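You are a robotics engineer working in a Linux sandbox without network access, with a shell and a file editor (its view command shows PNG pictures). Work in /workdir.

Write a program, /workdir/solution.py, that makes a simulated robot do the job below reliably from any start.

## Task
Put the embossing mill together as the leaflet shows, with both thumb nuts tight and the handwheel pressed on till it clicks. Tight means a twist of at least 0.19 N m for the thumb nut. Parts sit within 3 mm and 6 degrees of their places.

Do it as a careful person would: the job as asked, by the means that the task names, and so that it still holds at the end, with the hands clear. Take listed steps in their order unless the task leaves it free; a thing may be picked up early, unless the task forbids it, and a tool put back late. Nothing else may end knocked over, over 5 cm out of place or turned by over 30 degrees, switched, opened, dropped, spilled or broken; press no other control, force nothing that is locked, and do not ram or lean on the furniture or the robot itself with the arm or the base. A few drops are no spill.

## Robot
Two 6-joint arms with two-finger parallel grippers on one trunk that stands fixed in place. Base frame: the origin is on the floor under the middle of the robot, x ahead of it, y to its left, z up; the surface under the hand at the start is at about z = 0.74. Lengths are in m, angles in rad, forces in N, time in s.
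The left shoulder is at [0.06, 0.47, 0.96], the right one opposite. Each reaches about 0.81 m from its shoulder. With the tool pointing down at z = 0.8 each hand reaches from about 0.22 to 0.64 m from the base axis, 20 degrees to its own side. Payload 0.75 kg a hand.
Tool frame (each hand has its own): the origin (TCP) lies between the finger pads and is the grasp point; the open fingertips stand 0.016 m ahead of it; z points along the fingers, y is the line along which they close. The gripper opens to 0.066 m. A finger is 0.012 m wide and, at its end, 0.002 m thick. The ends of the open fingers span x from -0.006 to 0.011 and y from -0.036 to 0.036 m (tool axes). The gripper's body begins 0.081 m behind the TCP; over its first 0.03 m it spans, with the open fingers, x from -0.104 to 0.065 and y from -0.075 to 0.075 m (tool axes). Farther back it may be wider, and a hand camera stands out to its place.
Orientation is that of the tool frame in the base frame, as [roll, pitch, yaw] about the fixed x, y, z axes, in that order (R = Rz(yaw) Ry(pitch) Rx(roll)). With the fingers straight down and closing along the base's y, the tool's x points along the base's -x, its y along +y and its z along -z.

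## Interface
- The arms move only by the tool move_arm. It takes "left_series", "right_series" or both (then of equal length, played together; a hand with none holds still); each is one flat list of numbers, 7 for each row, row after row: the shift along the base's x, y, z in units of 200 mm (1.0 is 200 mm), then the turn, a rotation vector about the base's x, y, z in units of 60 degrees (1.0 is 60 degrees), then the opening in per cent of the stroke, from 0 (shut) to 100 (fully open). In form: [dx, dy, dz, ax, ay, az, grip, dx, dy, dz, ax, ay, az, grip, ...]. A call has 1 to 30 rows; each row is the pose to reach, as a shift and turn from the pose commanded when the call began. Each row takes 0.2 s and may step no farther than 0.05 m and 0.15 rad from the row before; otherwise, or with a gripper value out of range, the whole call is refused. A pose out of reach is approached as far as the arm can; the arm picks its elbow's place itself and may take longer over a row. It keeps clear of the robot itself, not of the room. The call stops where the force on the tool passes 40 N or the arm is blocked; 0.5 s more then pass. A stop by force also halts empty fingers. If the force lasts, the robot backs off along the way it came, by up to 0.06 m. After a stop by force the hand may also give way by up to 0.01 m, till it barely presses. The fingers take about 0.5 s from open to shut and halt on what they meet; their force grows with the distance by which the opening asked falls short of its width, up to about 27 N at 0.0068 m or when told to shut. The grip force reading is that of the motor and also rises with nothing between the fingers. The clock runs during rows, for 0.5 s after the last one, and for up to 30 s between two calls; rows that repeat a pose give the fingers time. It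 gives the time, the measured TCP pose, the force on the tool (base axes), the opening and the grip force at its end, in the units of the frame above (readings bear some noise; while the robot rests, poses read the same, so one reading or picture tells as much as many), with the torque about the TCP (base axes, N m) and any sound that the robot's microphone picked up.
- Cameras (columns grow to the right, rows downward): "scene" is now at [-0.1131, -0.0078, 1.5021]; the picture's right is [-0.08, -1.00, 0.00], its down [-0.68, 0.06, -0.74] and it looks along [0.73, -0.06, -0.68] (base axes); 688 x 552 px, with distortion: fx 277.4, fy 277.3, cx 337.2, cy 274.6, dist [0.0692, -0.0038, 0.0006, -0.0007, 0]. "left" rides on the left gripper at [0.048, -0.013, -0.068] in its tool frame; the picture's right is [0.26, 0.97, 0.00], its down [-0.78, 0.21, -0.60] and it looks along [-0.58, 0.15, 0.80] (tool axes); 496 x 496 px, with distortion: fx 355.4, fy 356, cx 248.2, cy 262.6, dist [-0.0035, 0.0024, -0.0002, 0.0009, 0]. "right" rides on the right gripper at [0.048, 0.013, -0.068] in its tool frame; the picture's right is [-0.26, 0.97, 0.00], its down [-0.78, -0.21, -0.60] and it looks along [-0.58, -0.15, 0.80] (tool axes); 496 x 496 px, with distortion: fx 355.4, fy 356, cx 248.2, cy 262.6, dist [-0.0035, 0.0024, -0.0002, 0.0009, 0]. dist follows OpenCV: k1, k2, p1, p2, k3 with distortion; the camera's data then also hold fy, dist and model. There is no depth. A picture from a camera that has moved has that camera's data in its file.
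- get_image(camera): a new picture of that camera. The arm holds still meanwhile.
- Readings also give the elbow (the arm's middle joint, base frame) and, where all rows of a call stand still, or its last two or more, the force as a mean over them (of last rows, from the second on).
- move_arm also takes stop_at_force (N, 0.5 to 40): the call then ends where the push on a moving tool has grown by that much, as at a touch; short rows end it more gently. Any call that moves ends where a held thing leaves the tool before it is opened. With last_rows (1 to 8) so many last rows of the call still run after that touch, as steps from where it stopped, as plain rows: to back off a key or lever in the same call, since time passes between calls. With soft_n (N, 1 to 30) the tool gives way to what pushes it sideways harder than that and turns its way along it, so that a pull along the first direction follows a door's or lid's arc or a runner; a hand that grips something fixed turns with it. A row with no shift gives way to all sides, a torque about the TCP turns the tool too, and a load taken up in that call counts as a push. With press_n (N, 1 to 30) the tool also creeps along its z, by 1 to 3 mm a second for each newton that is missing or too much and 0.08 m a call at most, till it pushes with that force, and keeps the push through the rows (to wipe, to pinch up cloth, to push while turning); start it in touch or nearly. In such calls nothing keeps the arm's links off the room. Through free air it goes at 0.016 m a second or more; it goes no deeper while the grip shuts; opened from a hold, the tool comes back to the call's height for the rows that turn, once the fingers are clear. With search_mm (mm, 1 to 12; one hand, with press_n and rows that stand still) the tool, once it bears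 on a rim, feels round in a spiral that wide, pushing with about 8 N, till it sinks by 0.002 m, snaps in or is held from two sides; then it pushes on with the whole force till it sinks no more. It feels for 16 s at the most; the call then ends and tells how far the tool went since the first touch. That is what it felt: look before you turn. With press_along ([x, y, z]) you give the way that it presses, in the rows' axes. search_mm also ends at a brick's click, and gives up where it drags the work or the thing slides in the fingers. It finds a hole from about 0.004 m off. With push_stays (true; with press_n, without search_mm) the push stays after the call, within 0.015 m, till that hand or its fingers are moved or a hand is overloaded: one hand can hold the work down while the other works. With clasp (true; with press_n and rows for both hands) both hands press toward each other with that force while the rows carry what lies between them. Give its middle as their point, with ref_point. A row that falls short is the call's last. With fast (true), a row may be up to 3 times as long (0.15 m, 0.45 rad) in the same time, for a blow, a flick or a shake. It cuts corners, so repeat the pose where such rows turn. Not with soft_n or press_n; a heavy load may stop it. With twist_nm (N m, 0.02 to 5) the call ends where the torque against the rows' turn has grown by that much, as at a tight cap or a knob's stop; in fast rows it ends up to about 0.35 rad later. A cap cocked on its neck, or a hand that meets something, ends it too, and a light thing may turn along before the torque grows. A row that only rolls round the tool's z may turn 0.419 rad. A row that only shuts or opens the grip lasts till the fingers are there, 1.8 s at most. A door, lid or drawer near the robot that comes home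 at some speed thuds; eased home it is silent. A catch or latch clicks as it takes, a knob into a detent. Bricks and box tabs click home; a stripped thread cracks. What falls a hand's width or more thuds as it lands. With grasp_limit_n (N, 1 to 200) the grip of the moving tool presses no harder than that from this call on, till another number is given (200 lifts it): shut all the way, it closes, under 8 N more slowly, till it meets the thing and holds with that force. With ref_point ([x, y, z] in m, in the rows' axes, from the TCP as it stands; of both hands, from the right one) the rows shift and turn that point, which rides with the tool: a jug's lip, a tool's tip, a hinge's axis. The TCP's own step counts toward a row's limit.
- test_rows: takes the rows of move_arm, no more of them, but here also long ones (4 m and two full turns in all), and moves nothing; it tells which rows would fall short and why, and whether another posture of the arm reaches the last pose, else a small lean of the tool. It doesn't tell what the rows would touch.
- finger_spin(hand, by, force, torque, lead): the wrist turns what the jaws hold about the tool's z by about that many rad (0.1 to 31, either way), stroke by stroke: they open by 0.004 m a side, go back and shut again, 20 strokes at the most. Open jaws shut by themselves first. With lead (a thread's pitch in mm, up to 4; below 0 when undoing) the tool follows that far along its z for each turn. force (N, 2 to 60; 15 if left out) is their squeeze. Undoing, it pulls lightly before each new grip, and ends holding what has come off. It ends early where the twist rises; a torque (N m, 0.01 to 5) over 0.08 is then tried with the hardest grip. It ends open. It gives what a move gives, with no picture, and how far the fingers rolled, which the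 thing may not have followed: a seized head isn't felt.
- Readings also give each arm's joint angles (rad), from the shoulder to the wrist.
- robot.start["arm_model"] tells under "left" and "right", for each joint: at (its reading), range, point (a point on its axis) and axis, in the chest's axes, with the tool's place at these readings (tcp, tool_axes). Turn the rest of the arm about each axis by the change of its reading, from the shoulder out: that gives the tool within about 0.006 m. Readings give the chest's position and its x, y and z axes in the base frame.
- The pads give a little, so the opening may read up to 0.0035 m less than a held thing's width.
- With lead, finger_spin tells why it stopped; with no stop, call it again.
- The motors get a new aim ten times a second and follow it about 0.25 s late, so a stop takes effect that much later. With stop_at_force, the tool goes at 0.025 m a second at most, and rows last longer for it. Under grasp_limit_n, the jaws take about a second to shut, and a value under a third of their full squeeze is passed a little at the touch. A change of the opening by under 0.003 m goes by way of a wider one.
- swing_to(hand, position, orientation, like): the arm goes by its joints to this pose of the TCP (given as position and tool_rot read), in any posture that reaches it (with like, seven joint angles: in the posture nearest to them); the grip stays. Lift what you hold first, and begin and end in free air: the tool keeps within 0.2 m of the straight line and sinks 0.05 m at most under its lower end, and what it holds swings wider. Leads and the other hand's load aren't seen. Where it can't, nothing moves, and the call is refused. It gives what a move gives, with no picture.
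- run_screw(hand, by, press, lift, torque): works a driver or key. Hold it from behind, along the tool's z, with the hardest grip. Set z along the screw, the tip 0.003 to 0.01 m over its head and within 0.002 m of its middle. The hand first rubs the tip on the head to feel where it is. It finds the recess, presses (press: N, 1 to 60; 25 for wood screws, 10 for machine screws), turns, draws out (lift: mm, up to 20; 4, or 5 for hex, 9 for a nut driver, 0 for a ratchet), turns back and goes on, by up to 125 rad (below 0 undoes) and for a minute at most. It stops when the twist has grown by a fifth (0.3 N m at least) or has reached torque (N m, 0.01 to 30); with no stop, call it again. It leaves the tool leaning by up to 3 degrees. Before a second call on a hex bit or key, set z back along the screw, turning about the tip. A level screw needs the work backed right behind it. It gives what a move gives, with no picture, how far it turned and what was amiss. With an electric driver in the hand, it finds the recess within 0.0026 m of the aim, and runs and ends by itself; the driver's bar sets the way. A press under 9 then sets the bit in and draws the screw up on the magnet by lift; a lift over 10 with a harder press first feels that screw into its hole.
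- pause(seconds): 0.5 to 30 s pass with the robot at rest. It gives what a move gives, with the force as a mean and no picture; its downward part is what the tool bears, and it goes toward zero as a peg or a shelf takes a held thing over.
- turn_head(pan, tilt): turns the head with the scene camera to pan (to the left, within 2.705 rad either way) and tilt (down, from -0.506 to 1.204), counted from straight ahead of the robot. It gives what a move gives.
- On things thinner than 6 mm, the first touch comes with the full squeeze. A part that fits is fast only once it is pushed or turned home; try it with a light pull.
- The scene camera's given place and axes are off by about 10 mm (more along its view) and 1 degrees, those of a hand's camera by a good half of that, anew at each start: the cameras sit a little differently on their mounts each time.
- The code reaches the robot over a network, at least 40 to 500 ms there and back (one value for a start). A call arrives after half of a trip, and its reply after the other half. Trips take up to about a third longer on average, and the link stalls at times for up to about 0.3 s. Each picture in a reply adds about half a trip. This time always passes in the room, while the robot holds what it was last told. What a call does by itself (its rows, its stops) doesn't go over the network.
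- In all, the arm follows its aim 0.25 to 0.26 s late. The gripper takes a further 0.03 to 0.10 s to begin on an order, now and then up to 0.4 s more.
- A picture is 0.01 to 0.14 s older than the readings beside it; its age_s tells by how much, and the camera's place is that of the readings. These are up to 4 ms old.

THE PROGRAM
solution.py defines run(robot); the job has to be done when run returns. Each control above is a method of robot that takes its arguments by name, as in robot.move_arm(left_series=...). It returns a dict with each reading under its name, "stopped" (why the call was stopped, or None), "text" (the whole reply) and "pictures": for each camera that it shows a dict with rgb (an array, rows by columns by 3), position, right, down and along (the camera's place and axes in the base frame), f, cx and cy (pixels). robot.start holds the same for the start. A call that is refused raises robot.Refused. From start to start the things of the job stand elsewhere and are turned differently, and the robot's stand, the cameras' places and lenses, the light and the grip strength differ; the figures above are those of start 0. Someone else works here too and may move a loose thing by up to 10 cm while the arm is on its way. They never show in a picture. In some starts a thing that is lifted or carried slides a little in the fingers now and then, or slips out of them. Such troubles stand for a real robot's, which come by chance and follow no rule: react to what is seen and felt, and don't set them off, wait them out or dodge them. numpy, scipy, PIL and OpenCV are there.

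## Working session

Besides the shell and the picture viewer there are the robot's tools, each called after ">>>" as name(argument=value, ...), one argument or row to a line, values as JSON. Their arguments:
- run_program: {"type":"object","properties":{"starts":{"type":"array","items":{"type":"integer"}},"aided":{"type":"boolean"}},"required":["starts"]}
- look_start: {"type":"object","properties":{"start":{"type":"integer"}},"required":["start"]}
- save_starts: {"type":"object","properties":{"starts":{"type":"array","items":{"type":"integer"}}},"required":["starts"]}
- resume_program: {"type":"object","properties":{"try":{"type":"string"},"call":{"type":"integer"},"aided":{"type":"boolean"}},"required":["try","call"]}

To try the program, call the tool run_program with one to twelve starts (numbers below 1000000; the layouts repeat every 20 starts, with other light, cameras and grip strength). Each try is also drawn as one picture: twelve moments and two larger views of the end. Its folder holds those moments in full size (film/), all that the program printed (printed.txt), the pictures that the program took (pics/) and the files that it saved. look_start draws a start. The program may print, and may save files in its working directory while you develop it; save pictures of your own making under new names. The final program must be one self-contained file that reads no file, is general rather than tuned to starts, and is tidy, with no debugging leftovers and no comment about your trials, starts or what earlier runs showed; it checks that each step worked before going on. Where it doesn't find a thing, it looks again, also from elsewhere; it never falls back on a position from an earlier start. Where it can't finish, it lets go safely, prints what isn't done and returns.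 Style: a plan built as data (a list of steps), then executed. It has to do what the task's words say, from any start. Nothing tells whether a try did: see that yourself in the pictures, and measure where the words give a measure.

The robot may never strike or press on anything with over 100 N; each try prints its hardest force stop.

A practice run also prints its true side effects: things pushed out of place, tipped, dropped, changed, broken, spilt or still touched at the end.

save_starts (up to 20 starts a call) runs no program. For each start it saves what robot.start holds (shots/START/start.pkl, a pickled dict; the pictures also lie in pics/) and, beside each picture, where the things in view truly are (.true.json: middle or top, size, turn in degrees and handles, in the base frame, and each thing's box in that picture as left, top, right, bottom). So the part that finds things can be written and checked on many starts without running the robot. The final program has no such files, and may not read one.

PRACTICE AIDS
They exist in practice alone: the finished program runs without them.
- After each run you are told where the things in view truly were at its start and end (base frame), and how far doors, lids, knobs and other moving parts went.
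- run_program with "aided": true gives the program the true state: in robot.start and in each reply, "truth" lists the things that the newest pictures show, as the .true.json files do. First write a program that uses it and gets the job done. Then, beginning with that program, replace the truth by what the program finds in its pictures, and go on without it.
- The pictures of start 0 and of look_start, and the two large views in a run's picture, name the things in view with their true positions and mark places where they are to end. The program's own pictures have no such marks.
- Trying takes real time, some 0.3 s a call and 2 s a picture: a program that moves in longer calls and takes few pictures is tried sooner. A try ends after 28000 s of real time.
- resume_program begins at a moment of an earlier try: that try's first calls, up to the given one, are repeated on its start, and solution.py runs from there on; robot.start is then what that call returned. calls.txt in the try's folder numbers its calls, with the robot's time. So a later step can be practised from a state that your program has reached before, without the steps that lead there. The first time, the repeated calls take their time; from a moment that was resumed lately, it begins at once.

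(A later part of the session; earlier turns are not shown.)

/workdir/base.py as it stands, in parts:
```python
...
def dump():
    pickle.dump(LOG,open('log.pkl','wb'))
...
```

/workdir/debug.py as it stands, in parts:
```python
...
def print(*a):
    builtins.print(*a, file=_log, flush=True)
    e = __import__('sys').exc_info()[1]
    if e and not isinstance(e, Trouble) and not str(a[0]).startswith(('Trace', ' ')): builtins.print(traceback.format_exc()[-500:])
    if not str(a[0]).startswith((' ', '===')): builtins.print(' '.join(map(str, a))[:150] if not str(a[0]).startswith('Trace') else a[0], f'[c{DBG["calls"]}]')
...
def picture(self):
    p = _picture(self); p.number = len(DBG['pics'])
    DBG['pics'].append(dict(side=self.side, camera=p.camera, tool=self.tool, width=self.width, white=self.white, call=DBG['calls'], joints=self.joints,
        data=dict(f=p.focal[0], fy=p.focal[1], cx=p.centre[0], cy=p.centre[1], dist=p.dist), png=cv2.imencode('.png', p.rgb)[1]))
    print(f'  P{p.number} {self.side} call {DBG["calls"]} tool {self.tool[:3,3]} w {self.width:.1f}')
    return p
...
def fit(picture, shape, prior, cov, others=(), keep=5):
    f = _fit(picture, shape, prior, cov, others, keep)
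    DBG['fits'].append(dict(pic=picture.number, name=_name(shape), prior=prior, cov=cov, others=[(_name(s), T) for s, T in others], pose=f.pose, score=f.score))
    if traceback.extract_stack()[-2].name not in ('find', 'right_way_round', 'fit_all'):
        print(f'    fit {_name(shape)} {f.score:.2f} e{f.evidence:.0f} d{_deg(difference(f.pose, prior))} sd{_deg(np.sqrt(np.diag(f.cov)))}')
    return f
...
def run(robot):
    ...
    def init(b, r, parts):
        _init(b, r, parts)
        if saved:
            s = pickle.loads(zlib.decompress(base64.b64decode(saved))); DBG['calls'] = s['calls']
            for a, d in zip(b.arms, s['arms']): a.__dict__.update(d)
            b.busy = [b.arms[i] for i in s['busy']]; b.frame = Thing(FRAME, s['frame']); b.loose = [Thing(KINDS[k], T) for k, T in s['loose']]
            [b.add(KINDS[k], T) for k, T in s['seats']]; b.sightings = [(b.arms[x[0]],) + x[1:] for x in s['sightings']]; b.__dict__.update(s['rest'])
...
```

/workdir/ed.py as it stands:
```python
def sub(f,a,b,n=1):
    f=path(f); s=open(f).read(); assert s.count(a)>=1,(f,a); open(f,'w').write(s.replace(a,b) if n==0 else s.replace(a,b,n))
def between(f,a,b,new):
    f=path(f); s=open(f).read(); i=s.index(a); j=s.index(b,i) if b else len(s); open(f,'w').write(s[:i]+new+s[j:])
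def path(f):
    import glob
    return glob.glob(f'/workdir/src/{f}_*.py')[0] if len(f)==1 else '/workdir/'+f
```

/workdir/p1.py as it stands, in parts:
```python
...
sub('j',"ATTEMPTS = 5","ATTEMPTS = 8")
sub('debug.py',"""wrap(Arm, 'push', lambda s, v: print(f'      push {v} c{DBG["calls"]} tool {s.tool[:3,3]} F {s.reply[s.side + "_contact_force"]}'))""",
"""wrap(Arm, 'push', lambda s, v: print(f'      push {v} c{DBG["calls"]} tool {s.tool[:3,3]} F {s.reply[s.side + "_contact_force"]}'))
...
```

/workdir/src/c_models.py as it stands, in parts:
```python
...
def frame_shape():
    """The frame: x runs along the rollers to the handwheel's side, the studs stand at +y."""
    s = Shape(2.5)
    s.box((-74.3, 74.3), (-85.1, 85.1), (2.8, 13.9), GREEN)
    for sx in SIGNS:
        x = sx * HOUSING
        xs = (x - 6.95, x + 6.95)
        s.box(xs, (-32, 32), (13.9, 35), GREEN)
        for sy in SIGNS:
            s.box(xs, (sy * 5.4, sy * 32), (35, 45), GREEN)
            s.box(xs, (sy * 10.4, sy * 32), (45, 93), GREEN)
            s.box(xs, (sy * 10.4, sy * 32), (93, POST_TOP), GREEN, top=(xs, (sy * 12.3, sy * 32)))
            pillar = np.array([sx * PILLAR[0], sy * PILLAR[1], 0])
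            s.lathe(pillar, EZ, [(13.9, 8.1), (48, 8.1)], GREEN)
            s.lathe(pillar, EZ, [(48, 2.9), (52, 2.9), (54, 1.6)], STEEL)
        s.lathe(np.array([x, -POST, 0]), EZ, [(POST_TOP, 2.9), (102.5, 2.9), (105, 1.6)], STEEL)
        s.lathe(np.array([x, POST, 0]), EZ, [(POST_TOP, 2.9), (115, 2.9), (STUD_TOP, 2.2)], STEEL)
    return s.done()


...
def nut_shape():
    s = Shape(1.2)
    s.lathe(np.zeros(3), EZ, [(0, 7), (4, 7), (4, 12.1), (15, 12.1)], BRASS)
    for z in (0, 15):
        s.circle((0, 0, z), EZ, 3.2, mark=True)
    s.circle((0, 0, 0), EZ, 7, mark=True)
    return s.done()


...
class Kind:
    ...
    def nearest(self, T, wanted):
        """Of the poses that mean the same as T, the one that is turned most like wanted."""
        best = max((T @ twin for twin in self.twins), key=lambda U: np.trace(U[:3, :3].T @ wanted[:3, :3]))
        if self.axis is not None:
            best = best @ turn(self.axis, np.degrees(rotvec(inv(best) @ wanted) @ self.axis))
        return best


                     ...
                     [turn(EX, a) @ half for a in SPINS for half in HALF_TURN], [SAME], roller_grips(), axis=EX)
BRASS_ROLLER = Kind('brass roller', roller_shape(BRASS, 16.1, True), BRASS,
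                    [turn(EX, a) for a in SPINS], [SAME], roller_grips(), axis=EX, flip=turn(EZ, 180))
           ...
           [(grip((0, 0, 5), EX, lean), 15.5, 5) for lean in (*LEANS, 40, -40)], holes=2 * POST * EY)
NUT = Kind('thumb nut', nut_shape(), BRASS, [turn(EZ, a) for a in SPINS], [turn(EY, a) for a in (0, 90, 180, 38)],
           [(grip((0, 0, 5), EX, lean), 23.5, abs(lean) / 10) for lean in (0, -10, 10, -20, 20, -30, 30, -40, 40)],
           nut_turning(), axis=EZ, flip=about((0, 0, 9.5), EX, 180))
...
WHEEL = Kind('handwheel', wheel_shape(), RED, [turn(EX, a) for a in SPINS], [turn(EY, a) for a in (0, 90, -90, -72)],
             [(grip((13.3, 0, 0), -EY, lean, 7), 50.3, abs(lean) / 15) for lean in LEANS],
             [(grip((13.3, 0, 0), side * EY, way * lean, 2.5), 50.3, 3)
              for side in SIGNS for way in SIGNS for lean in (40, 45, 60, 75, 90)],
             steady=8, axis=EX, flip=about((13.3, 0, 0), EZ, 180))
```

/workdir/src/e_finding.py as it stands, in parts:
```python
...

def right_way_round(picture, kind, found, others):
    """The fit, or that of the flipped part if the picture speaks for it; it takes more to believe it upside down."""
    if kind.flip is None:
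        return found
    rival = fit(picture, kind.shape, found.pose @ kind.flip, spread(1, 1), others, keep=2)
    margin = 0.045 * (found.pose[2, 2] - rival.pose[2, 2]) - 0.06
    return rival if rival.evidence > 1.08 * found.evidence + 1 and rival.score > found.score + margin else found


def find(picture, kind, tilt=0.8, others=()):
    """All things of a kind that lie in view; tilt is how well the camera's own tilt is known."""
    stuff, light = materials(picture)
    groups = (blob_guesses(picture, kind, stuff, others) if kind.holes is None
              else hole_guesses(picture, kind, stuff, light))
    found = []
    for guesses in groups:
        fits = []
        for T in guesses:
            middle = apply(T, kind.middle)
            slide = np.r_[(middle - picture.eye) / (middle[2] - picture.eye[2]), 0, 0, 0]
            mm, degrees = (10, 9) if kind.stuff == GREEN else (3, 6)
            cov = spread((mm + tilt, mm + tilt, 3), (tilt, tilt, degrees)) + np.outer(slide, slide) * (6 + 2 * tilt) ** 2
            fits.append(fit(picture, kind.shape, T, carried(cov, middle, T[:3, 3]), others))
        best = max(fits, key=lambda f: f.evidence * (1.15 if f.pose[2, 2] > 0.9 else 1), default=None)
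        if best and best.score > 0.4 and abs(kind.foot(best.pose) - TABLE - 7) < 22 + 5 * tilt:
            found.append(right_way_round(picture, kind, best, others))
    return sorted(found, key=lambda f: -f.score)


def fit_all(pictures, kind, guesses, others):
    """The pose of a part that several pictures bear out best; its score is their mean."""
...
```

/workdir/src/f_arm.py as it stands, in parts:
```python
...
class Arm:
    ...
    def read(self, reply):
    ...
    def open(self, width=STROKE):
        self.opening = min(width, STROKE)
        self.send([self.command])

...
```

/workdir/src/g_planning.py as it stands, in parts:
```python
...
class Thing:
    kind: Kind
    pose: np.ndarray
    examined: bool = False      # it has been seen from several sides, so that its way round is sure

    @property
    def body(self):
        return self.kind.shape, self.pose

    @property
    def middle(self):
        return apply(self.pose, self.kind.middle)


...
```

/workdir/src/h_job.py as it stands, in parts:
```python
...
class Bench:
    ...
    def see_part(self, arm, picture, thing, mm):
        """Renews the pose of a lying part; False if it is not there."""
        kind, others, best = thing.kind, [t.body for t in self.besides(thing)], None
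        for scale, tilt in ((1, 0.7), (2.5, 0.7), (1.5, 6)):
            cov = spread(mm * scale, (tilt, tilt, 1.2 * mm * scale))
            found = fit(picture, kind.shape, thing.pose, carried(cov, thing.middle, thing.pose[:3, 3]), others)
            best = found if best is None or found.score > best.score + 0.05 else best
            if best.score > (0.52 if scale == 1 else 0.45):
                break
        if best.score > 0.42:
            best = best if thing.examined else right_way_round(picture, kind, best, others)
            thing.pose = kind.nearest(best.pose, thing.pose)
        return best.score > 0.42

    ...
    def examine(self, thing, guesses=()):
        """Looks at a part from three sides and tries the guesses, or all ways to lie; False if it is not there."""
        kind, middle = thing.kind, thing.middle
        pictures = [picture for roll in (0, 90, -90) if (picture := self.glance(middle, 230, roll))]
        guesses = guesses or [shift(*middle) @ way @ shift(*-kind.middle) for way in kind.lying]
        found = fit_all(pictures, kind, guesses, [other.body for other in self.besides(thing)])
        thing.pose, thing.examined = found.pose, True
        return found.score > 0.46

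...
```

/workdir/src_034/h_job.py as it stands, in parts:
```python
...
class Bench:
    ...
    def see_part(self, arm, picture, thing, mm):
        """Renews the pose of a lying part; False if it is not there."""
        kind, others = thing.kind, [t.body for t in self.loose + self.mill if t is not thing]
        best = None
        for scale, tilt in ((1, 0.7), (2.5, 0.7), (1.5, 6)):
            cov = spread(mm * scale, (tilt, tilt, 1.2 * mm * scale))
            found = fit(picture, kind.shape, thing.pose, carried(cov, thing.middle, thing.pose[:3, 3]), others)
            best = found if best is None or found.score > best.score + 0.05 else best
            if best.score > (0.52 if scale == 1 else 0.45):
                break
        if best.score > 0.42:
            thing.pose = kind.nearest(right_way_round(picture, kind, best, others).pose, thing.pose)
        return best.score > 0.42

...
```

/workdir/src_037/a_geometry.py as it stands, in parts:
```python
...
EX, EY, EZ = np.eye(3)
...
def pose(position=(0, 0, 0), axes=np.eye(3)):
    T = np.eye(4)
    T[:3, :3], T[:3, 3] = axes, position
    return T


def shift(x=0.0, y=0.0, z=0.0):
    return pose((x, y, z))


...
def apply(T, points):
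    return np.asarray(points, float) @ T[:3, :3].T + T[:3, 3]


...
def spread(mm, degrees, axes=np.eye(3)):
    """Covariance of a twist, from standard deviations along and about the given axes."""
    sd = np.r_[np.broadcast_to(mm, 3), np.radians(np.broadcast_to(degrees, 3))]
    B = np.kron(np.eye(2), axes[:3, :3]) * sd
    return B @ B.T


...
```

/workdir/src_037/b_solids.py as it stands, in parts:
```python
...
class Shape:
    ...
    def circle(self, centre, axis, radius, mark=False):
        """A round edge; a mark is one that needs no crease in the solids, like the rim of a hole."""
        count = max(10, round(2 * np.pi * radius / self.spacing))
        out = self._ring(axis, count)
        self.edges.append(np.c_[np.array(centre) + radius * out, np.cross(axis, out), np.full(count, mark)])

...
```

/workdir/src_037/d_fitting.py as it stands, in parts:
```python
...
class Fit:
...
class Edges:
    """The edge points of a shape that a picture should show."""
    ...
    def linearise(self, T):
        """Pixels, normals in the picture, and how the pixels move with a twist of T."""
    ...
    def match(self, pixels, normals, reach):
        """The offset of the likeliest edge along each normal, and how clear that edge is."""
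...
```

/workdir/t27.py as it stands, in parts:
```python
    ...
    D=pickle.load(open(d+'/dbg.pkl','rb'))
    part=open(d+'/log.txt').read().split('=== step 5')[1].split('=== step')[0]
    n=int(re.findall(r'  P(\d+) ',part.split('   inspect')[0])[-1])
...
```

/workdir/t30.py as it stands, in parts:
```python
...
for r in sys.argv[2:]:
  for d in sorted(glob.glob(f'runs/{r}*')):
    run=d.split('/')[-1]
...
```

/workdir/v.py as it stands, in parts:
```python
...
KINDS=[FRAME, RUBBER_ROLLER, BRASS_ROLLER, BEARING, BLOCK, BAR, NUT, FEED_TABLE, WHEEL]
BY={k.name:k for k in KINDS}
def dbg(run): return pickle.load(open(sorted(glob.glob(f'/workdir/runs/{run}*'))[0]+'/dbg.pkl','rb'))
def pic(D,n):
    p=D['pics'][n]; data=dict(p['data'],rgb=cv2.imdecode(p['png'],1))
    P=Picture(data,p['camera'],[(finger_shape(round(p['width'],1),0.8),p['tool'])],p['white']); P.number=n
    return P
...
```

View /workdir/pics/m.png

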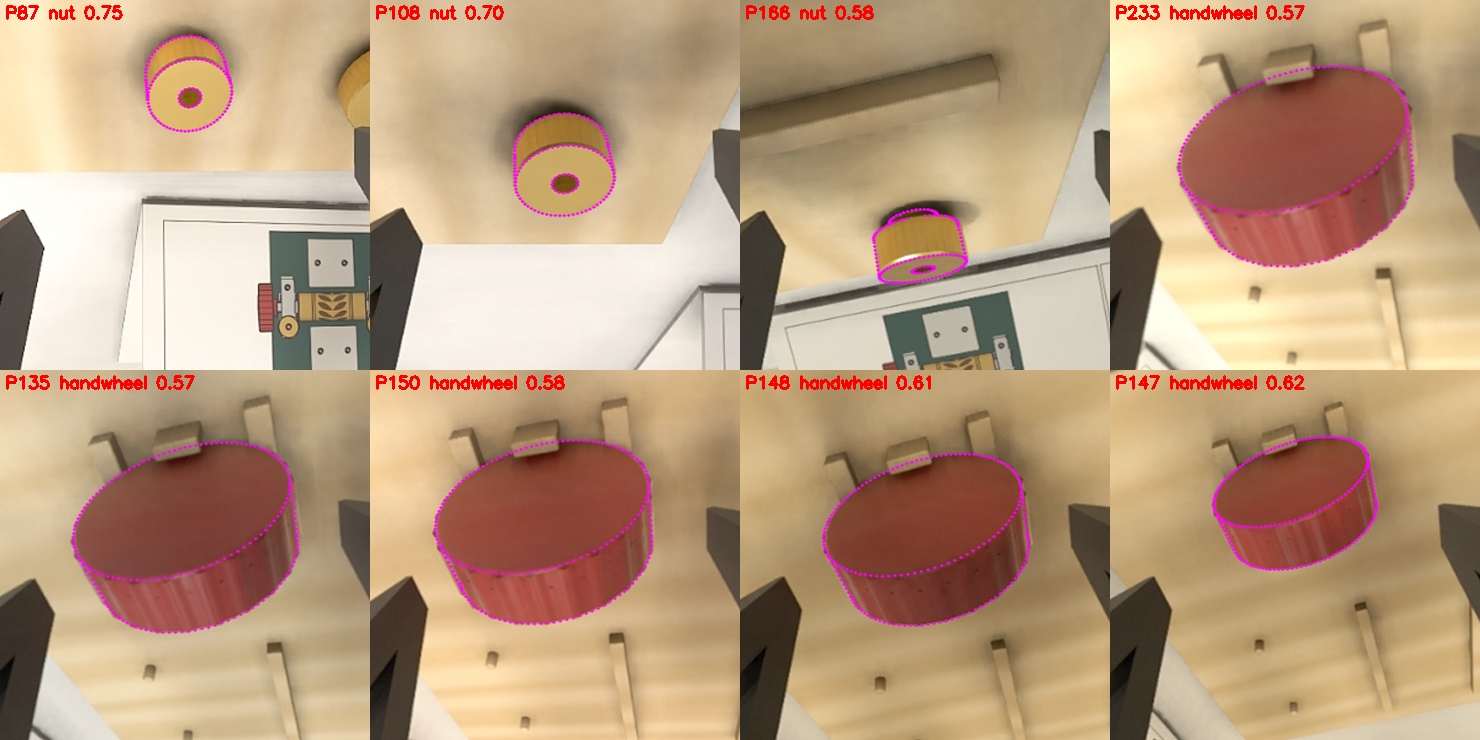

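```bash
cd /workdir; cp -r src src_040; python3 - <<'E'
from ed import *
sub('c',"""    for z in (0, 15):
        s.circle((0, 0, z), EZ, 3.2, mark=True)
    s.circle((0, 0, 0), EZ, 7, mark=True)
""","""    for z, radius in ((0, 7), (0, 3.7), (15, 3.2)):
        s.circle((0, 0, z), EZ, radius, mark=True)
""")
between('e',"def right_way_round","def find(",'''def right_way_round(picture, kind, found, others):
    """The fit, flipped if the picture speaks for that by those edges in which the two ways differ."""
    if kind.flip is None:
        return found
    poses, distance = (found.pose, found.pose @ kind.flip), np.linalg.norm(picture.eye - found.pose[:3, 3])
    edges = [Edges(picture, kind.shape, T, others) for T in poses]
    if min(len(some.points) for some in edges) < 15:
        return found
    drawn, votes = [some.linearise(T)[:2] for some, T in zip(edges, poses)], []
    for some, (pixels, normals), (rivals, _) in zip(edges, drawn, drawn[::-1]):
        own = np.linalg.norm(pixels[:, None] - rivals, axis=2).min(1) > 1.3 * picture.focal[0] / distance
        offset, clear = some.match(pixels, normals, 1.5)
        votes.append((clear * np.exp(-0.5 * (offset * distance / 200) ** 2) - 0.3) @ (own * some.weight))
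    return replace(found, pose=poses[1]) if votes[1] - votes[0] > distance / 30 else found


''')
sub('g',"""    examined: bool = False      # it has been seen from several sides, so that its way round is sure
""","")
sub('h',"""            best = best if thing.examined else right_way_round(picture, kind, best, others)
            thing.pose = kind.nearest(best.pose, thing.pose)""","""            thing.pose = kind.nearest(right_way_round(picture, kind, best, others).pose, thing.pose)""")
sub('h',"thing.pose, thing.examined = found.pose, True","thing.pose = found.pose")
sub('debug.py',"for a, d in zip(b.arms, s['arms']): a.__dict__.update(d)\n","for a, d in zip(b.arms, s['arms']): a.__dict__.update(d); a.read(r.start); a.command = a.joints - a.sag; a.adrift = True\n")
E
cat > t32.py <<'E'
from v import *
import inspect,re
src=open('src/e_finding.py').read(); f=src[src.index('def right_way_round'):src.index('def find(')]
exec(f.replace('def right_way_round','def votes_of').replace('return replace(found, pose=poses[1]) if votes[1] - votes[0] > distance / 30 else found','return (votes[1]-votes[0])/(distance/30)').replace('return found','return np.nan'))
out=[]
for r in sys.argv[2:]:
    for d in sorted(glob.glob(f'runs/{r}*')):
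      run=d.split('/')[-1]
      try: D=pickle.load(open(d+'/dbg.pkl','rb'))
      except Exception: continue
      best={}
      for f in D['fits']:
        if f['name'] in ('thumb nut','handwheel','brass roller') and f['score']>0.42 and not np.allclose(f['cov'],spread(1,1)):
            k=(f['pic'],f['name'],tuple((apply(f['pose'],BY[f['name']].middle)[:2]/40).round()))
            if k not in best or f['score']>best[k]['score']: best[k]=f
      for (n,name,_),f in best.items():
        kind=BY[name]; cam=D['pics'][n]['camera']; dist=np.linalg.norm(apply(f['pose'],kind.middle)-cam[:3,3])
        P=pic(D,n); others=[(BY[k].shape,T) for k,T in f['others'] if k in BY]
        out.append((run,n,name,dist,f['pose'],votes_of(P,kind,Fit(f['pose'],0,0,0),others)))
pickle.dump(out,open(sys.argv[1],'wb'))
E
cat > t33.py <<'E'
import pickle,sys,numpy as np
o=pickle.load(open('/workdir/fa.pkl','rb'))+pickle.load(open('/workdir/fb.pkl','rb'))
for name in ('thumb nut','handwheel','brass roller'):
  for near in (True,False):
    x=[(r[5],r) for r in o if r[2]==name and (r[3]<175)==near and np.isfinite(r[5])]
    x.sort(key=lambda a:-a[0]); print(name,'near' if near else 'far',len(x),'percentiles',np.percentile([a[0] for a in x],[10,50,80,90]).round(1))
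    print('  ',' '.join(f'{r[0][:3]}/{r[0][9:]}:{r[1]}={d:.1f}'+('' if near else f'({r[4][2,2]:.0f},{r[4][1,0]:.0f})') for d,r in x[:34 if near else 25]))
E
(timeout 560 python3 t32.py fa.pkl 040 038 > o1.txt 2>&1 & timeout 560 python3 t32.py fb.pkl 037 036 > o2.txt 2>&1; wait); cat o1.txt o2.txt; python3 t33.py
```

```text
thumb nut near 1005 percentiles [-7.3 -5.7 -4.1 -3.5]
   040/33:151=7.5 040/33:153=6.4 040/33:149=6.1 040/33:155=6.1 040/33:157=6.0 040/33:143=5.8 040/33:159=5.7 040/33:161=5.7 040/33:135=5.0 040/33:133=4.5 040/33:140=4.3 040/33:142=4.2 040/33:138=4.1 040/33:146=4.0 040/33:141=4.0 040/33:137=3.9 040/33:131=3.9 040/33:147=3.8 040/33:139=3.8 040/33:150=3.4 040/33:145=3.4 040/33:134=3.0 040/33:144=2.5 040/33:132=1.9 036/16:117=-1.9 036/18:93=-2.0 036/19:92=-2.0 037/24:105=-2.1 037/34:112=-2.1 038/9:180=-2.1 037/34:92=-2.1 040/33:101=-2.1 040/33:94=-2.1 040/31:95=-2.1
thumb nut far 245 percentiles [-3.  -1.6 -0.6 -0.4]
   040/30:92=2.8(-1,0) 040/30:93=2.4(-1,0) 037/27:105=2.1(1,0) 037/27:104=1.6(1,0) 037/27:11=1.6(-1,-0) 037/22:90=1.4(-1,0) 037/22:91=1.4(-1,-0) 038/3:11=1.2(-1,-0) 036/17:11=0.9(-0,-0) 037/22:11=0.9(-0,-0) 040/54:11=0.9(0,0) 037/34:11=0.9(-0,-0) 037/22:11=0.8(-0,-0) 036/17:139=0.3(0,0) 040/33:128=0.1(0,0) 037/27:103=0.1(-1,0) 040/33:130=0.1(0,0) 040/33:127=-0.0(0,0) 037/28:11=-0.2(1,0) 036/17:101=-0.3(-1,0) 040/31:11=-0.3(1,0) 037/28:11=-0.3(1,-0) 037/25:11=-0.3(1,-0) 036/20:11=-0.4(1,-0) 038/3:161=-0.4(0,-0)
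handwheel near 203 percentiles [-6.6 -5.6 -2.   8. ]
   037/26:145=8.6 037/26:155=8.5 037/26:144=8.5 037/26:157=8.4 037/26:162=8.4 037/26:159=8.4 037/26:153=8.4 037/26:149=8.3 037/26:158=8.3 037/26:166=8.3 037/26:152=8.2 037/26:160=8.2 037/26:168=8.2 037/26:164=8.2 037/26:146=8.1 037/26:147=8.1 037/26:150=8.1 037/26:165=8.1 037/26:154=8.1 037/26:161=8.1 037/26:163=8.0 037/26:167=8.0 037/26:151=8.0 037/26:148=7.9 037/26:143=7.1 037/26:142=5.5 037/27:173=-1.0 037/24:162=-1.0 040/29:145=-1.2 037/22:156=-1.2 040/32:136=-1.2 037/34:144=-1.3 037/25:138=-1.4 036/20:146=-1.4
handwheel far 50 percentiles [-1.9  0.   0.4  0.6]
   036/20:11=1.0(1,1) 037/26:172=1.0(1,-0) 040/30:11=0.8(1,1) 037/25:11=0.8(1,1) 038/3:11=0.8(1,1) 036/16:11=0.6(1,1) 036/14:11=0.5(1,1) 036/15:11=0.5(1,1) 040/29:12=0.5(1,1) 040/32:11=0.4(1,1) 037/26:11=0.4(1,-1) 037/27:11=0.4(1,1) 037/22:11=0.4(1,1) 040/41:11=0.4(1,1) 036/21:11=0.4(1,1) 037/34:11=0.3(1,1) 037/24:11=0.3(1,1) 038/9:12=0.2(1,1) 040/54:11=0.2(1,1) 037/28:11=0.2(1,1) 036/17:11=0.1(1,1) 038/26:11=0.1(1,-1) 037/23:11=0.1(1,1) 036/18:11=0.0(1,-1) 036/19:11=0.0(1,1)
brass roller near 254 percentiles [-5.1 -4.3 -3.7 -3.5]
   037/28:63=-1.6 037/28:73=-2.0 037/28:64=-2.3 040/30:50=-2.8 038/12:70=-2.8 040/43:54=-2.9 037/24:69=-3.0 037/23:56=-3.1 040/31:54=-3.2 036/17:62=-3.2 037/26:55=-3.2 037/34:58=-3.2 037/28:65=-3.2 040/43:55=-3.3 040/33:58=-3.3 037/34:59=-3.4 036/18:51=-3.4 036/19:55=-3.4 037/22:49=-3.5 037/23:54=-3.5 040/29:53=-3.5 040/32:49=-3.5 040/31:58=-3.5 038/12:71=-3.5 037/27:51=-3.5 037/28:72=-3.5 036/21:43=-3.5 038/26:69=-3.5 038/3:68=-3.5 036/15:48=-3.6 040/31:61=-3.6 037/22:45=-3.6 040/29:61=-3.6 037/28:68=-3.6
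brass roller far 45 percentiles [-3.3 -2.1 -1.6 -0.7]
   038/3:65=-0.1(1,-1) 038/12:65=-0.3(1,-1) 038/9:82=-0.4(1,-1) 038/9:82=-0.4(1,-1) 038/26:66=-0.4(1,-1) 036/16:12=-1.1(1,-1) 036/21:12=-1.5(1,-1) 036/18:12=-1.5(1,-1) 040/31:12=-1.6(1,-1) 040/33:12=-1.6(1,-1) 038/3:12=-1.7(1,-1) 040/43:12=-1.7(1,-1) 036/15:12=-1.8(1,-1) 037/26:12=-1.8(1,-1) 036/19:12=-1.8(1,-1) 040/30:12=-1.9(1,-1) 038/12:12=-1.9(1,-1) 040/41:12=-2.0(1,-1) 037/22:12=-2.0(1,-1) 040/54:15=-2.1(1,-1) 040/32:12=-2.1(1,-1) 037/23:12=-2.1(1,-1) 037/34:12=-2.1(1,-1) 038/26:12=-2.1(1,-1) 037/24:12=-2.2(1,-1)
```

```bash
cd /workdir; python3 - <<'E'
from ed import *
sub('e',"if votes[1] - votes[0] > distance / 30 else found","if votes[1] > votes[0] + 2 else found")
E
cat > t35.py <<'E'
from v import *
for r in sys.argv[1:]:
  for d in sorted(glob.glob(f'runs/{r}*')):
    D=pickle.load(open(d+'/dbg.pkl','rb')); s=D['states'][1]; out=d[5:]
    for kind in (NUT,WHEEL,BRASS_ROLLER):
        ns=sorted({f['pic'] for f in D['fits'] if f['name']==kind.name and f['pic']<20 and f['score']>0.45})[:1]
        was=[T for k,T in s['loose'] if KINDS[k] is kind]
        for n in ns:
            for f in find(pic(D,n),kind):
                T=min(was,key=lambda T:np.linalg.norm(T[:3,3]-f.pose[:3,3]))
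                out+=f' {kind.name[:5]} {f.score:.2f} ax{(f.pose[:3,:3]@kind.axis).round().astype(int)}'+('' if (T[:3,:3]@kind.axis)@(f.pose[:3,:3]@kind.axis)>0.9 else ' DIFF')
    print(out,flush=True)
E
(timeout 560 python3 t35.py 040 038 > o1.txt 2>&1 & timeout 560 python3 t35.py 037 036 > o2.txt 2>&1; wait); cat o1.txt o2.txt
```

```text
040_start29 thumb 0.79 ax[0 0 1] thumb 0.76 ax[0 0 1] handw 0.64 ax[ 0 -1  0] brass 0.67 ax[ 0 -1  0]
040_start30 thumb 0.73 ax[0 0 1] thumb 0.73 ax[0 0 1] thumb 0.48 ax[0 1 0] DIFF handw 0.61 ax[ 0 -1  0] brass 0.64 ax[ 0 -1  0]
040_start31 thumb 0.75 ax[0 0 1] thumb 0.72 ax[0 0 1] handw 0.64 ax[ 0 -1  0] brass 0.58 ax[ 0 -1  0]
040_start32 thumb 0.76 ax[0 0 1] thumb 0.75 ax[0 0 1] handw 0.64 ax[ 0 -1  0] brass 0.68 ax[ 0 -1  0]
040_start33 thumb 0.76 ax[0 0 1] thumb 0.73 ax[0 0 1] handw 0.63 ax[ 0 -1  0] brass 0.59 ax[ 0 -1  0]
040_start41 thumb 0.77 ax[0 0 1] thumb 0.75 ax[0 0 1] handw 0.68 ax[ 0 -1  0] brass 0.66 ax[ 0 -1  0]
040_start43 thumb 0.75 ax[0 0 1] thumb 0.67 ax[0 0 1] thumb 0.44 ax[0 1 0] DIFF handw 0.56 ax[ 0 -1  0] brass 0.68 ax[ 0 -1  0]
040_start54 thumb 0.76 ax[0 0 1] thumb 0.75 ax[0 0 1] thumb 0.44 ax[0 1 0] DIFF handw 0.62 ax[ 0 -1  0] brass 0.70 ax[ 0 -1  0]
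038_start12 thumb 0.76 ax[0 0 1] thumb 0.72 ax[0 0 1] handw 0.66 ax[ 0 -1  0] brass 0.65 ax[ 0 -1  0]
038_start26 thumb 0.71 ax[0 0 1] thumb 0.66 ax[0 0 1] thumb 0.44 ax[0 1 0] DIFF handw 0.63 ax[ 0 -1  0] brass 0.63 ax[ 0 -1  0]
038_start3 thumb 0.74 ax[0 0 1] thumb 0.71 ax[0 0 1] handw 0.68 ax[ 0 -1  0] brass 0.65 ax[ 0 -1  0]
038_start9 thumb 0.77 ax[0 0 1] thumb 0.72 ax[0 0 1] handw 0.64 ax[ 0 -1  0] brass 0.69 ax[ 0 -1  0]
037_start22 thumb 0.76 ax[0 0 1] thumb 0.75 ax[0 0 1] handw 0.62 ax[ 0 -1  0] brass 0.64 ax[ 0 -1  0]
037_start23 thumb 0.73 ax[0 0 1] thumb 0.72 ax[0 0 1] handw 0.62 ax[ 0 -1  0] brass 0.68 ax[ 0 -1  0]
037_start24 thumb 0.75 ax[0 0 1] thumb 0.75 ax[0 0 1] thumb 0.42 ax[1 0 1] DIFF handw 0.60 ax[ 0 -1  0] brass 0.64 ax[ 0 -1  0]
037_start25 thumb 0.82 ax[0 0 1] thumb 0.78 ax[0 0 1] handw 0.70 ax[ 0 -1  0] brass 0.69 ax[ 0 -1  0]
037_start26 thumb 0.73 ax[0 0 1] thumb 0.68 ax[0 0 1] thumb 0.42 ax[0 1 0] DIFF handw 0.59 ax[ 0 -1  0] DIFF brass 0.61 ax[ 0 -1  0]
037_start27 thumb 0.77 ax[0 0 1] thumb 0.74 ax[0 0 1] thumb 0.51 ax[0 1 0] DIFF handw 0.67 ax[ 0 -1  0] brass 0.65 ax[ 0 -1  0]
037_start28 thumb 0.73 ax[0 0 1] thumb 0.72 ax[0 0 1] handw 0.69 ax[ 0 -1  0] brass 0.67 ax[ 0 -1  0]
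037_start34 thumb 0.76 ax[0 0 1] thumb 0.71 ax[0 0 1] handw 0.59 ax[ 0 -1  0] brass 0.65 ax[ 0 -1  0]
036_start14 thumb 0.80 ax[0 0 1] thumb 0.78 ax[0 0 1] handw 0.68 ax[ 0 -1  0] brass 0.69 ax[ 0 -1  0]
036_start15 thumb 0.76 ax[0 0 1] thumb 0.73 ax[0 0 1] thumb 0.43 ax[0 1 0] DIFF handw 0.65 ax[ 0 -1  0] brass 0.62 ax[ 0 -1  0]
036_start16 thumb 0.74 ax[0 0 1] thumb 0.70 ax[0 0 1] handw 0.63 ax[ 0 -1  0] brass 0.53 ax[ 0 -1  0]
036_start17 thumb 0.75 ax[0 0 1] thumb 0.74 ax[0 0 1] handw 0.60 ax[ 0 -1  0] brass 0.68 ax[ 0 -1  0]
036_start18 thumb 0.76 ax[0 0 1] thumb 0.75 ax[0 0 1] handw 0.62 ax[ 0 -1  0] brass 0.61 ax[ 0 -1  0]
036_start19 thumb 0.78 ax[0 0 1] thumb 0.71 ax[0 0 1] handw 0.60 ax[ 0 -1  0] brass 0.60 ax[ 0 -1  0]
036_start20 thumb 0.78 ax[0 0 1] thumb 0.74 ax[0 0 1] handw 0.67 ax[ 0 -1  0] brass 0.64 ax[ 0 -1  0]
036_start21 thumb 0.76 ax[0 0 1] thumb 0.75 ax[0 0 1] handw 0.67 ax[ 0 -1  0] brass 0.59 ax[ 0 -1  0]
```

```bash
cd /workdir; cat > t36.py <<'E'
from v import *
src=open('src/e_finding.py').read(); f=src[src.index('def right_way_round'):src.index('def find(')]
exec(f.replace('def right_way_round','def votes_of').replace('return replace(found, pose=poses[1]) if votes[1] > votes[0] + 2 else found','return (votes[1]-votes[0])').replace('return found','return np.nan'))
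import re
for d in sorted(glob.glob('runs/03[5-9]*')+glob.glob('runs/04*')):
    try: L=open(d+'/log.txt').read().split('\n')
    except Exception: continue
    D=None
    for i,l in enumerate(L):
        m=re.match(r'   examine (thumb nut|handwheel|brass roller) True at \[(.*?)\]',l)
        if m:
            D=D or pickle.load(open(d+'/dbg.pkl','rb')); kind=BY[m[1]]; at=np.array(m[2].split(),float)
            ns=[int(x.split()[0][1:]) for x in L[:i] if x.startswith('  P')][-3:]
            ps=[pic(D,n) for n in ns]
            found=fit_all(ps,kind,[shift(*at)@w@shift(*-kind.middle) for w in kind.lying],[])
            print(d[5:],ns,m[1],'%.2f'%found.score,(found.pose[:3,:3]@kind.axis).round(1),[round(votes_of(p,kind,fit(p,kind.shape,found.pose,spread(2,1)),[]),1) for p in ps],[round(votes_of(p,kind,found,[]),1) for p in ps],flush=True)
E
timeout 560 python3 t36.py
```

```text
035_start0 [126, 127, 128] thumb nut 0.89 [0.1 0.1 1. ] [np.float64(-8.8), np.float64(-9.1), np.float64(-9.3)] [np.float64(-8.1), np.float64(-9.0), np.float64(-9.3)]
035_start0 [195, 196, 197] handwheel 0.78 [-0.  -0.1  1. ] [np.float64(-22.4), np.float64(-22.6), np.float64(-22.6)] [np.float64(-22.7), np.float64(-22.9), np.float64(-22.4)]
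035_start0 [202, 203, 204] handwheel 0.72 [ 0.9 -0.5 -0. ] [np.float64(-4.2), np.float64(-12.3), np.float64(-13.7)] [np.float64(-4.2), np.float64(-12.2), np.float64(-13.3)]
035_start1 [122, 123, 124] thumb nut 0.55 [ 0.9 -0.4 -0. ] [np.float64(-20.9), np.float64(-12.4), np.float64(-20.6)] [np.float64(-16.0), np.float64(5.9), np.float64(-20.4)]
035_start1 [147, 148, 149] thumb nut 0.62 [-0.9 -0.5 -0. ] [np.float64(-17.2), np.float64(-19.5), np.float64(-17.1)] [np.float64(-13.9), np.float64(-18.6), np.float64(-17.1)]
035_start1 [156, 157, 158] thumb nut 0.76 [-0.1 -0.1  1. ] [np.float64(-14.2), np.float64(-12.2), np.float64(-14.2)] [np.float64(-13.6), np.float64(-11.8), np.float64(-14.2)]
035_start1 [196, 197, 198] handwheel 0.79 [ 0.   0.1 -1. ] [np.float64(-35.5), np.float64(-34.6), np.float64(-36.7)] [np.float64(-17.6), np.float64(-14.4), np.float64(-36.5)]
035_start1 [203, 204, 205] handwheel 0.77 [ 0.5 -0.9 -0. ] [np.float64(-38.8), np.float64(-12.8), np.float64(-19.9)] [np.float64(-8.7), np.float64(-13.8), np.float64(-19.6)]
035_start2 [134, 135, 136] thumb nut 0.72 [-0.  0. -1.] [np.float64(-15.4), np.float64(-13.5), np.float64(-13.3)] [np.float64(-14.4), np.float64(-0.9), np.float64(-13.4)]
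035_start2 [209, 210, 211] handwheel 0.78 [ 0.1 -1.  -0. ] [np.float64(-38.4), np.float64(-17.2), np.float64(-25.3)] [np.float64(-32.4), np.float64(-17.2), np.float64(-25.3)]
035_start3 [120, 121, 122] thumb nut 0.68 [-0. -0. -1.] [np.float64(-20.2), np.float64(-22.1), np.float64(-16.7)] [np.float64(-10.3), np.float64(-19.7), np.float64(-16.4)]
035_start3 [145, 146, 147] thumb nut 0.69 [-0. -0. -1.] [np.float64(-21.4), np.float64(-19.7), np.float64(-21.7)] [np.float64(-2.1), np.float64(-8.0), np.float64(-21.7)]
035_start3 [152, 153, 154] thumb nut 0.71 [-0. -0. -1.] [np.float64(-20.6), np.float64(-17.5), np.float64(-12.4)] [np.float64(-4.1), np.float64(-4.5), np.float64(-12.8)]
036_start14 [92, 93, 94] thumb nut 0.78 [0. 0. 1.] [np.float64(-23.6), np.float64(-21.9), np.float64(-17.7)] [np.float64(-8.0), np.float64(-12.1), np.float64(-17.7)]
036_start14 [95, 96, 97] thumb nut 0.79 [0.1 0.  1. ] [np.float64(-18.4), np.float64(-19.0), np.float64(-16.8)] [np.float64(-18.0), np.float64(-14.2), np.float64(-16.8)]
036_start14 [104, 105, 106] thumb nut 0.77 [0. 0. 1.] [np.float64(-23.7), np.float64(-22.4), np.float64(-17.0)] [np.float64(-10.5), np.float64(-10.4), np.float64(-16.7)]
036_start14 [107, 108, 109] thumb nut 0.77 [ 0. -0.  1.] [np.float64(-20.1), np.float64(-18.7), np.float64(-20.9)] [np.float64(-18.6), np.float64(-8.6), np.float64(-20.9)]
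036_start14 [116, 117, 118] thumb nut 0.77 [ 0. -0.  1.] [np.float64(-24.9), np.float64(-22.7), np.float64(-20.0)] [np.float64(-17.4), np.float64(-11.2), np.float64(-19.7)]
036_start14 [119, 120, 121] thumb nut 0.77 [-0. -0.  1.] [np.float64(-20.8), np.float64(-18.4), np.float64(-20.6)] [np.float64(-20.6), np.float64(-8.7), np.float64(-20.6)]
036_start14 [128, 129, 130] thumb nut 0.78 [0. 0. 1.] [np.float64(-23.8), np.float64(-21.7), np.float64(-17.6)] [np.float64(-9.8), np.float64(-13.1), np.float64(-17.6)]
036_start14 [131, 132, 133] thumb nut 0.79 [0.1 0.  1. ] [np.float64(-19.4), np.float64(-19.2), np.float64(-16.6)] [np.float64(-19.1), np.float64(-14.0), np.float64(-16.6)]
036_start14 [140, 141, 142] thumb nut 0.78 [0. 0. 1.] [np.float64(-24.8), np.float64(-24.0), np.float64(-24.8)] [np.float64(-24.1), np.float64(-21.9), np.float64(-24.7)]
036_start14 [143, 144, 145] thumb nut 0.78 [ 0. -0.  1.] [np.float64(-21.7), np.float64(-18.9), np.float64(-20.8)] [np.float64(-18.2), np.float64(-9.2), np.float64(-20.8)]
036_start14 [152, 153, 154] thumb nut 0.76 [ 0. -0.  1.] [np.float64(-24.7), np.float64(-23.9), np.float64(-19.8)] [np.float64(-13.7), np.float64(-10.8), np.float64(-19.9)]
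036_start14 [155, 156, 157] thumb nut 0.77 [ 0. -0.  1.] [np.float64(-18.9), np.float64(-18.5), np.float64(-17.2)] [np.float64(-17.8), np.float64(-12.0), np.float64(-17.2)]
036_start14 [164, 165, 166] thumb nut 0.77 [0. 0. 1.] [np.float64(-24.5), np.float64(-22.9), np.float64(-24.7)] [np.float64(-24.0), np.float64(-20.5), np.float64(-24.8)]
036_start14 [167, 168, 169] thumb nut 0.79 [0.1 0.  1. ] [np.float64(-17.6), np.float64(-19.0), np.float64(-16.7)] [np.float64(-17.3), np.float64(-14.8), np.float64(-16.7)]
036_start16 [114, 115, 116] thumb nut 0.76 [0. 0. 1.] [np.float64(-23.8), np.float64(-22.6), np.float64(-21.6)] [np.float64(-19.9), np.float64(-19.0), np.float64(-21.5)]
036_start17 [102, 103, 104] thumb nut 0.68 [-0.  0. -1.] [np.float64(-12.5), np.float64(-12.1), np.float64(-8.9)] [np.float64(-16.6), np.float64(-9.7), np.float64(-8.3)]
036_start17 [137, 138, 139] thumb nut 0.59 [-0.8  0.5 -0. ] [np.float64(-16.0), np.float64(-21.0), np.float64(-12.7)] [np.float64(-6.8), np.float64(-5.2), np.float64(-11.4)]
037_start22 [90, 91, 92] thumb nut 0.75 [-0.1 -0.   1. ] [np.float64(-13.0), np.float64(-15.6), np.float64(-17.0)] [np.float64(-9.4), np.float64(-8.2), np.float64(-17.2)]
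037_start22 [100, 101, 102] thumb nut 0.78 [0. 0. 1.] [np.float64(-22.5), np.float64(-24.5), np.float64(-22.5)] [np.float64(-21.2), np.float64(-22.0), np.float64(-22.4)]
037_start24 [127, 128, 129] thumb nut 0.68 [-0.6  0.2  0.7] [np.float64(-15.4), np.float64(-14.1), np.float64(-19.7)] [np.float64(-13.6), np.float64(-13.1), np.float64(-19.7)]
037_start26 [171, 172, 173] handwheel 0.74 [-1. -0. -0.] [np.float64(-15.6), np.float64(-8.3), np.float64(-41.1)] [np.float64(-15.9), np.float64(-1.5), np.float64(-40.4)]
037_start27 [104, 105, 106] thumb nut 0.72 [-0. -0. -1.] [np.float64(-13.3), np.float64(-14.3), np.float64(-10.3)] [np.float64(-17.9), np.float64(-11.3), np.float64(-9.4)]
037_start27 [130, 131, 132] thumb nut 0.66 [-0.9 -0.5 -0. ] [np.float64(-24.3), np.float64(-9.1), np.float64(-20.4)] [np.float64(-17.8), np.float64(-14.0), np.float64(-20.5)]
037_start27 [139, 140, 141] thumb nut 0.76 [0. 0. 1.] [np.float64(-23.2), np.float64(-20.9), np.float64(-21.8)] [np.float64(-22.0), np.float64(-16.9), np.float64(-21.9)]
038_start12 [76, 77, 78] brass roller 0.65 [ 0.5 -0.9 -0. ] [np.float64(-24.6), np.float64(-23.0), np.float64(-21.8)] [np.float64(-13.3), np.float64(-11.5), np.float64(-22.5)]
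038_start12 [153, 154, 155] thumb nut 0.81 [ 0. -0.  1.] [np.float64(-25.2), np.float64(-23.7), np.float64(-23.5)] [np.float64(-21.5), np.float64(-23.1), np.float64(-23.5)]
038_start12 [181, 182, 183] thumb nut 0.82 [0. 0. 1.] [np.float64(-19.9), np.float64(-19.4), np.float64(-19.5)] [np.float64(-18.7), np.float64(-16.6), np.float64(-19.5)]
038_start12 [190, 191, 192] thumb nut 0.77 [0. 0. 1.] [np.float64(-25.1), np.float64(-22.9), np.float64(-25.1)] [np.float64(-24.6), np.float64(-22.3), np.float64(-25.1)]
038_start12 [248, 249, 250] handwheel 0.64 [ 0.5 -0.9 -0.1] [np.float64(-22.7), np.float64(-15.1), np.float64(-2.2)] [np.float64(-2.5), np.float64(-9.1), np.float64(-1.9)]
038_start26 [76, 77, 78] brass roller 0.57 [ 0.6 -0.8 -0. ] [np.float64(-25.7), np.float64(-21.3), np.float64(-26.0)] [np.float64(-8.3), np.float64(-9.3), np.float64(-26.0)]
038_start26 [147, 148, 149] thumb nut 0.80 [0. 0. 1.] [np.float64(-22.9), np.float64(-20.7), np.float64(-20.1)] [np.float64(-21.8), np.float64(-19.5), np.float64(-20.1)]
038_start26 [172, 173, 174] thumb nut 0.67 [0. 0. 1.] [np.float64(-21.1), np.float64(-24.0), np.float64(-20.8)] [np.float64(-20.6), np.float64(-23.7), np.float64(-20.8)]
038_start26 [238, 239, 240] handwheel 0.57 [ 0.5 -0.8 -0.1] [np.float64(-1.3), np.float64(-13.4), np.float64(-1.8)] [np.float64(5.2), np.float64(-9.5), np.float64(-1.8)]
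038_start3 [75, 76, 77] brass roller 0.62 [ 0.5 -0.9 -0. ] [np.float64(-23.7), np.float64(-20.7), np.float64(-24.8)] [np.float64(-4.2), np.float64(-7.9), np.float64(-24.7)]
038_start3 [144, 145, 146] thumb nut 0.81 [ 0. -0.  1.] [np.float64(-24.2), np.float64(-21.3), np.float64(-21.9)] [np.float64(-23.4), np.float64(-15.6), np.float64(-21.9)]
038_start3 [162, 163, 164] thumb nut 0.49 [-0. -0. -1.] [np.float64(-6.4), np.float64(24.6), np.float64(16.5)] [np.float64(-8.6), np.float64(8.1), np.float64(16.6)]
038_start9 [92, 93, 94] brass roller 0.64 [ 0.4 -0.9 -0. ] [np.float64(-27.3), np.float64(-22.6), np.float64(-30.3)] [np.float64(-22.2), np.float64(-7.4), np.float64(-30.7)]
```

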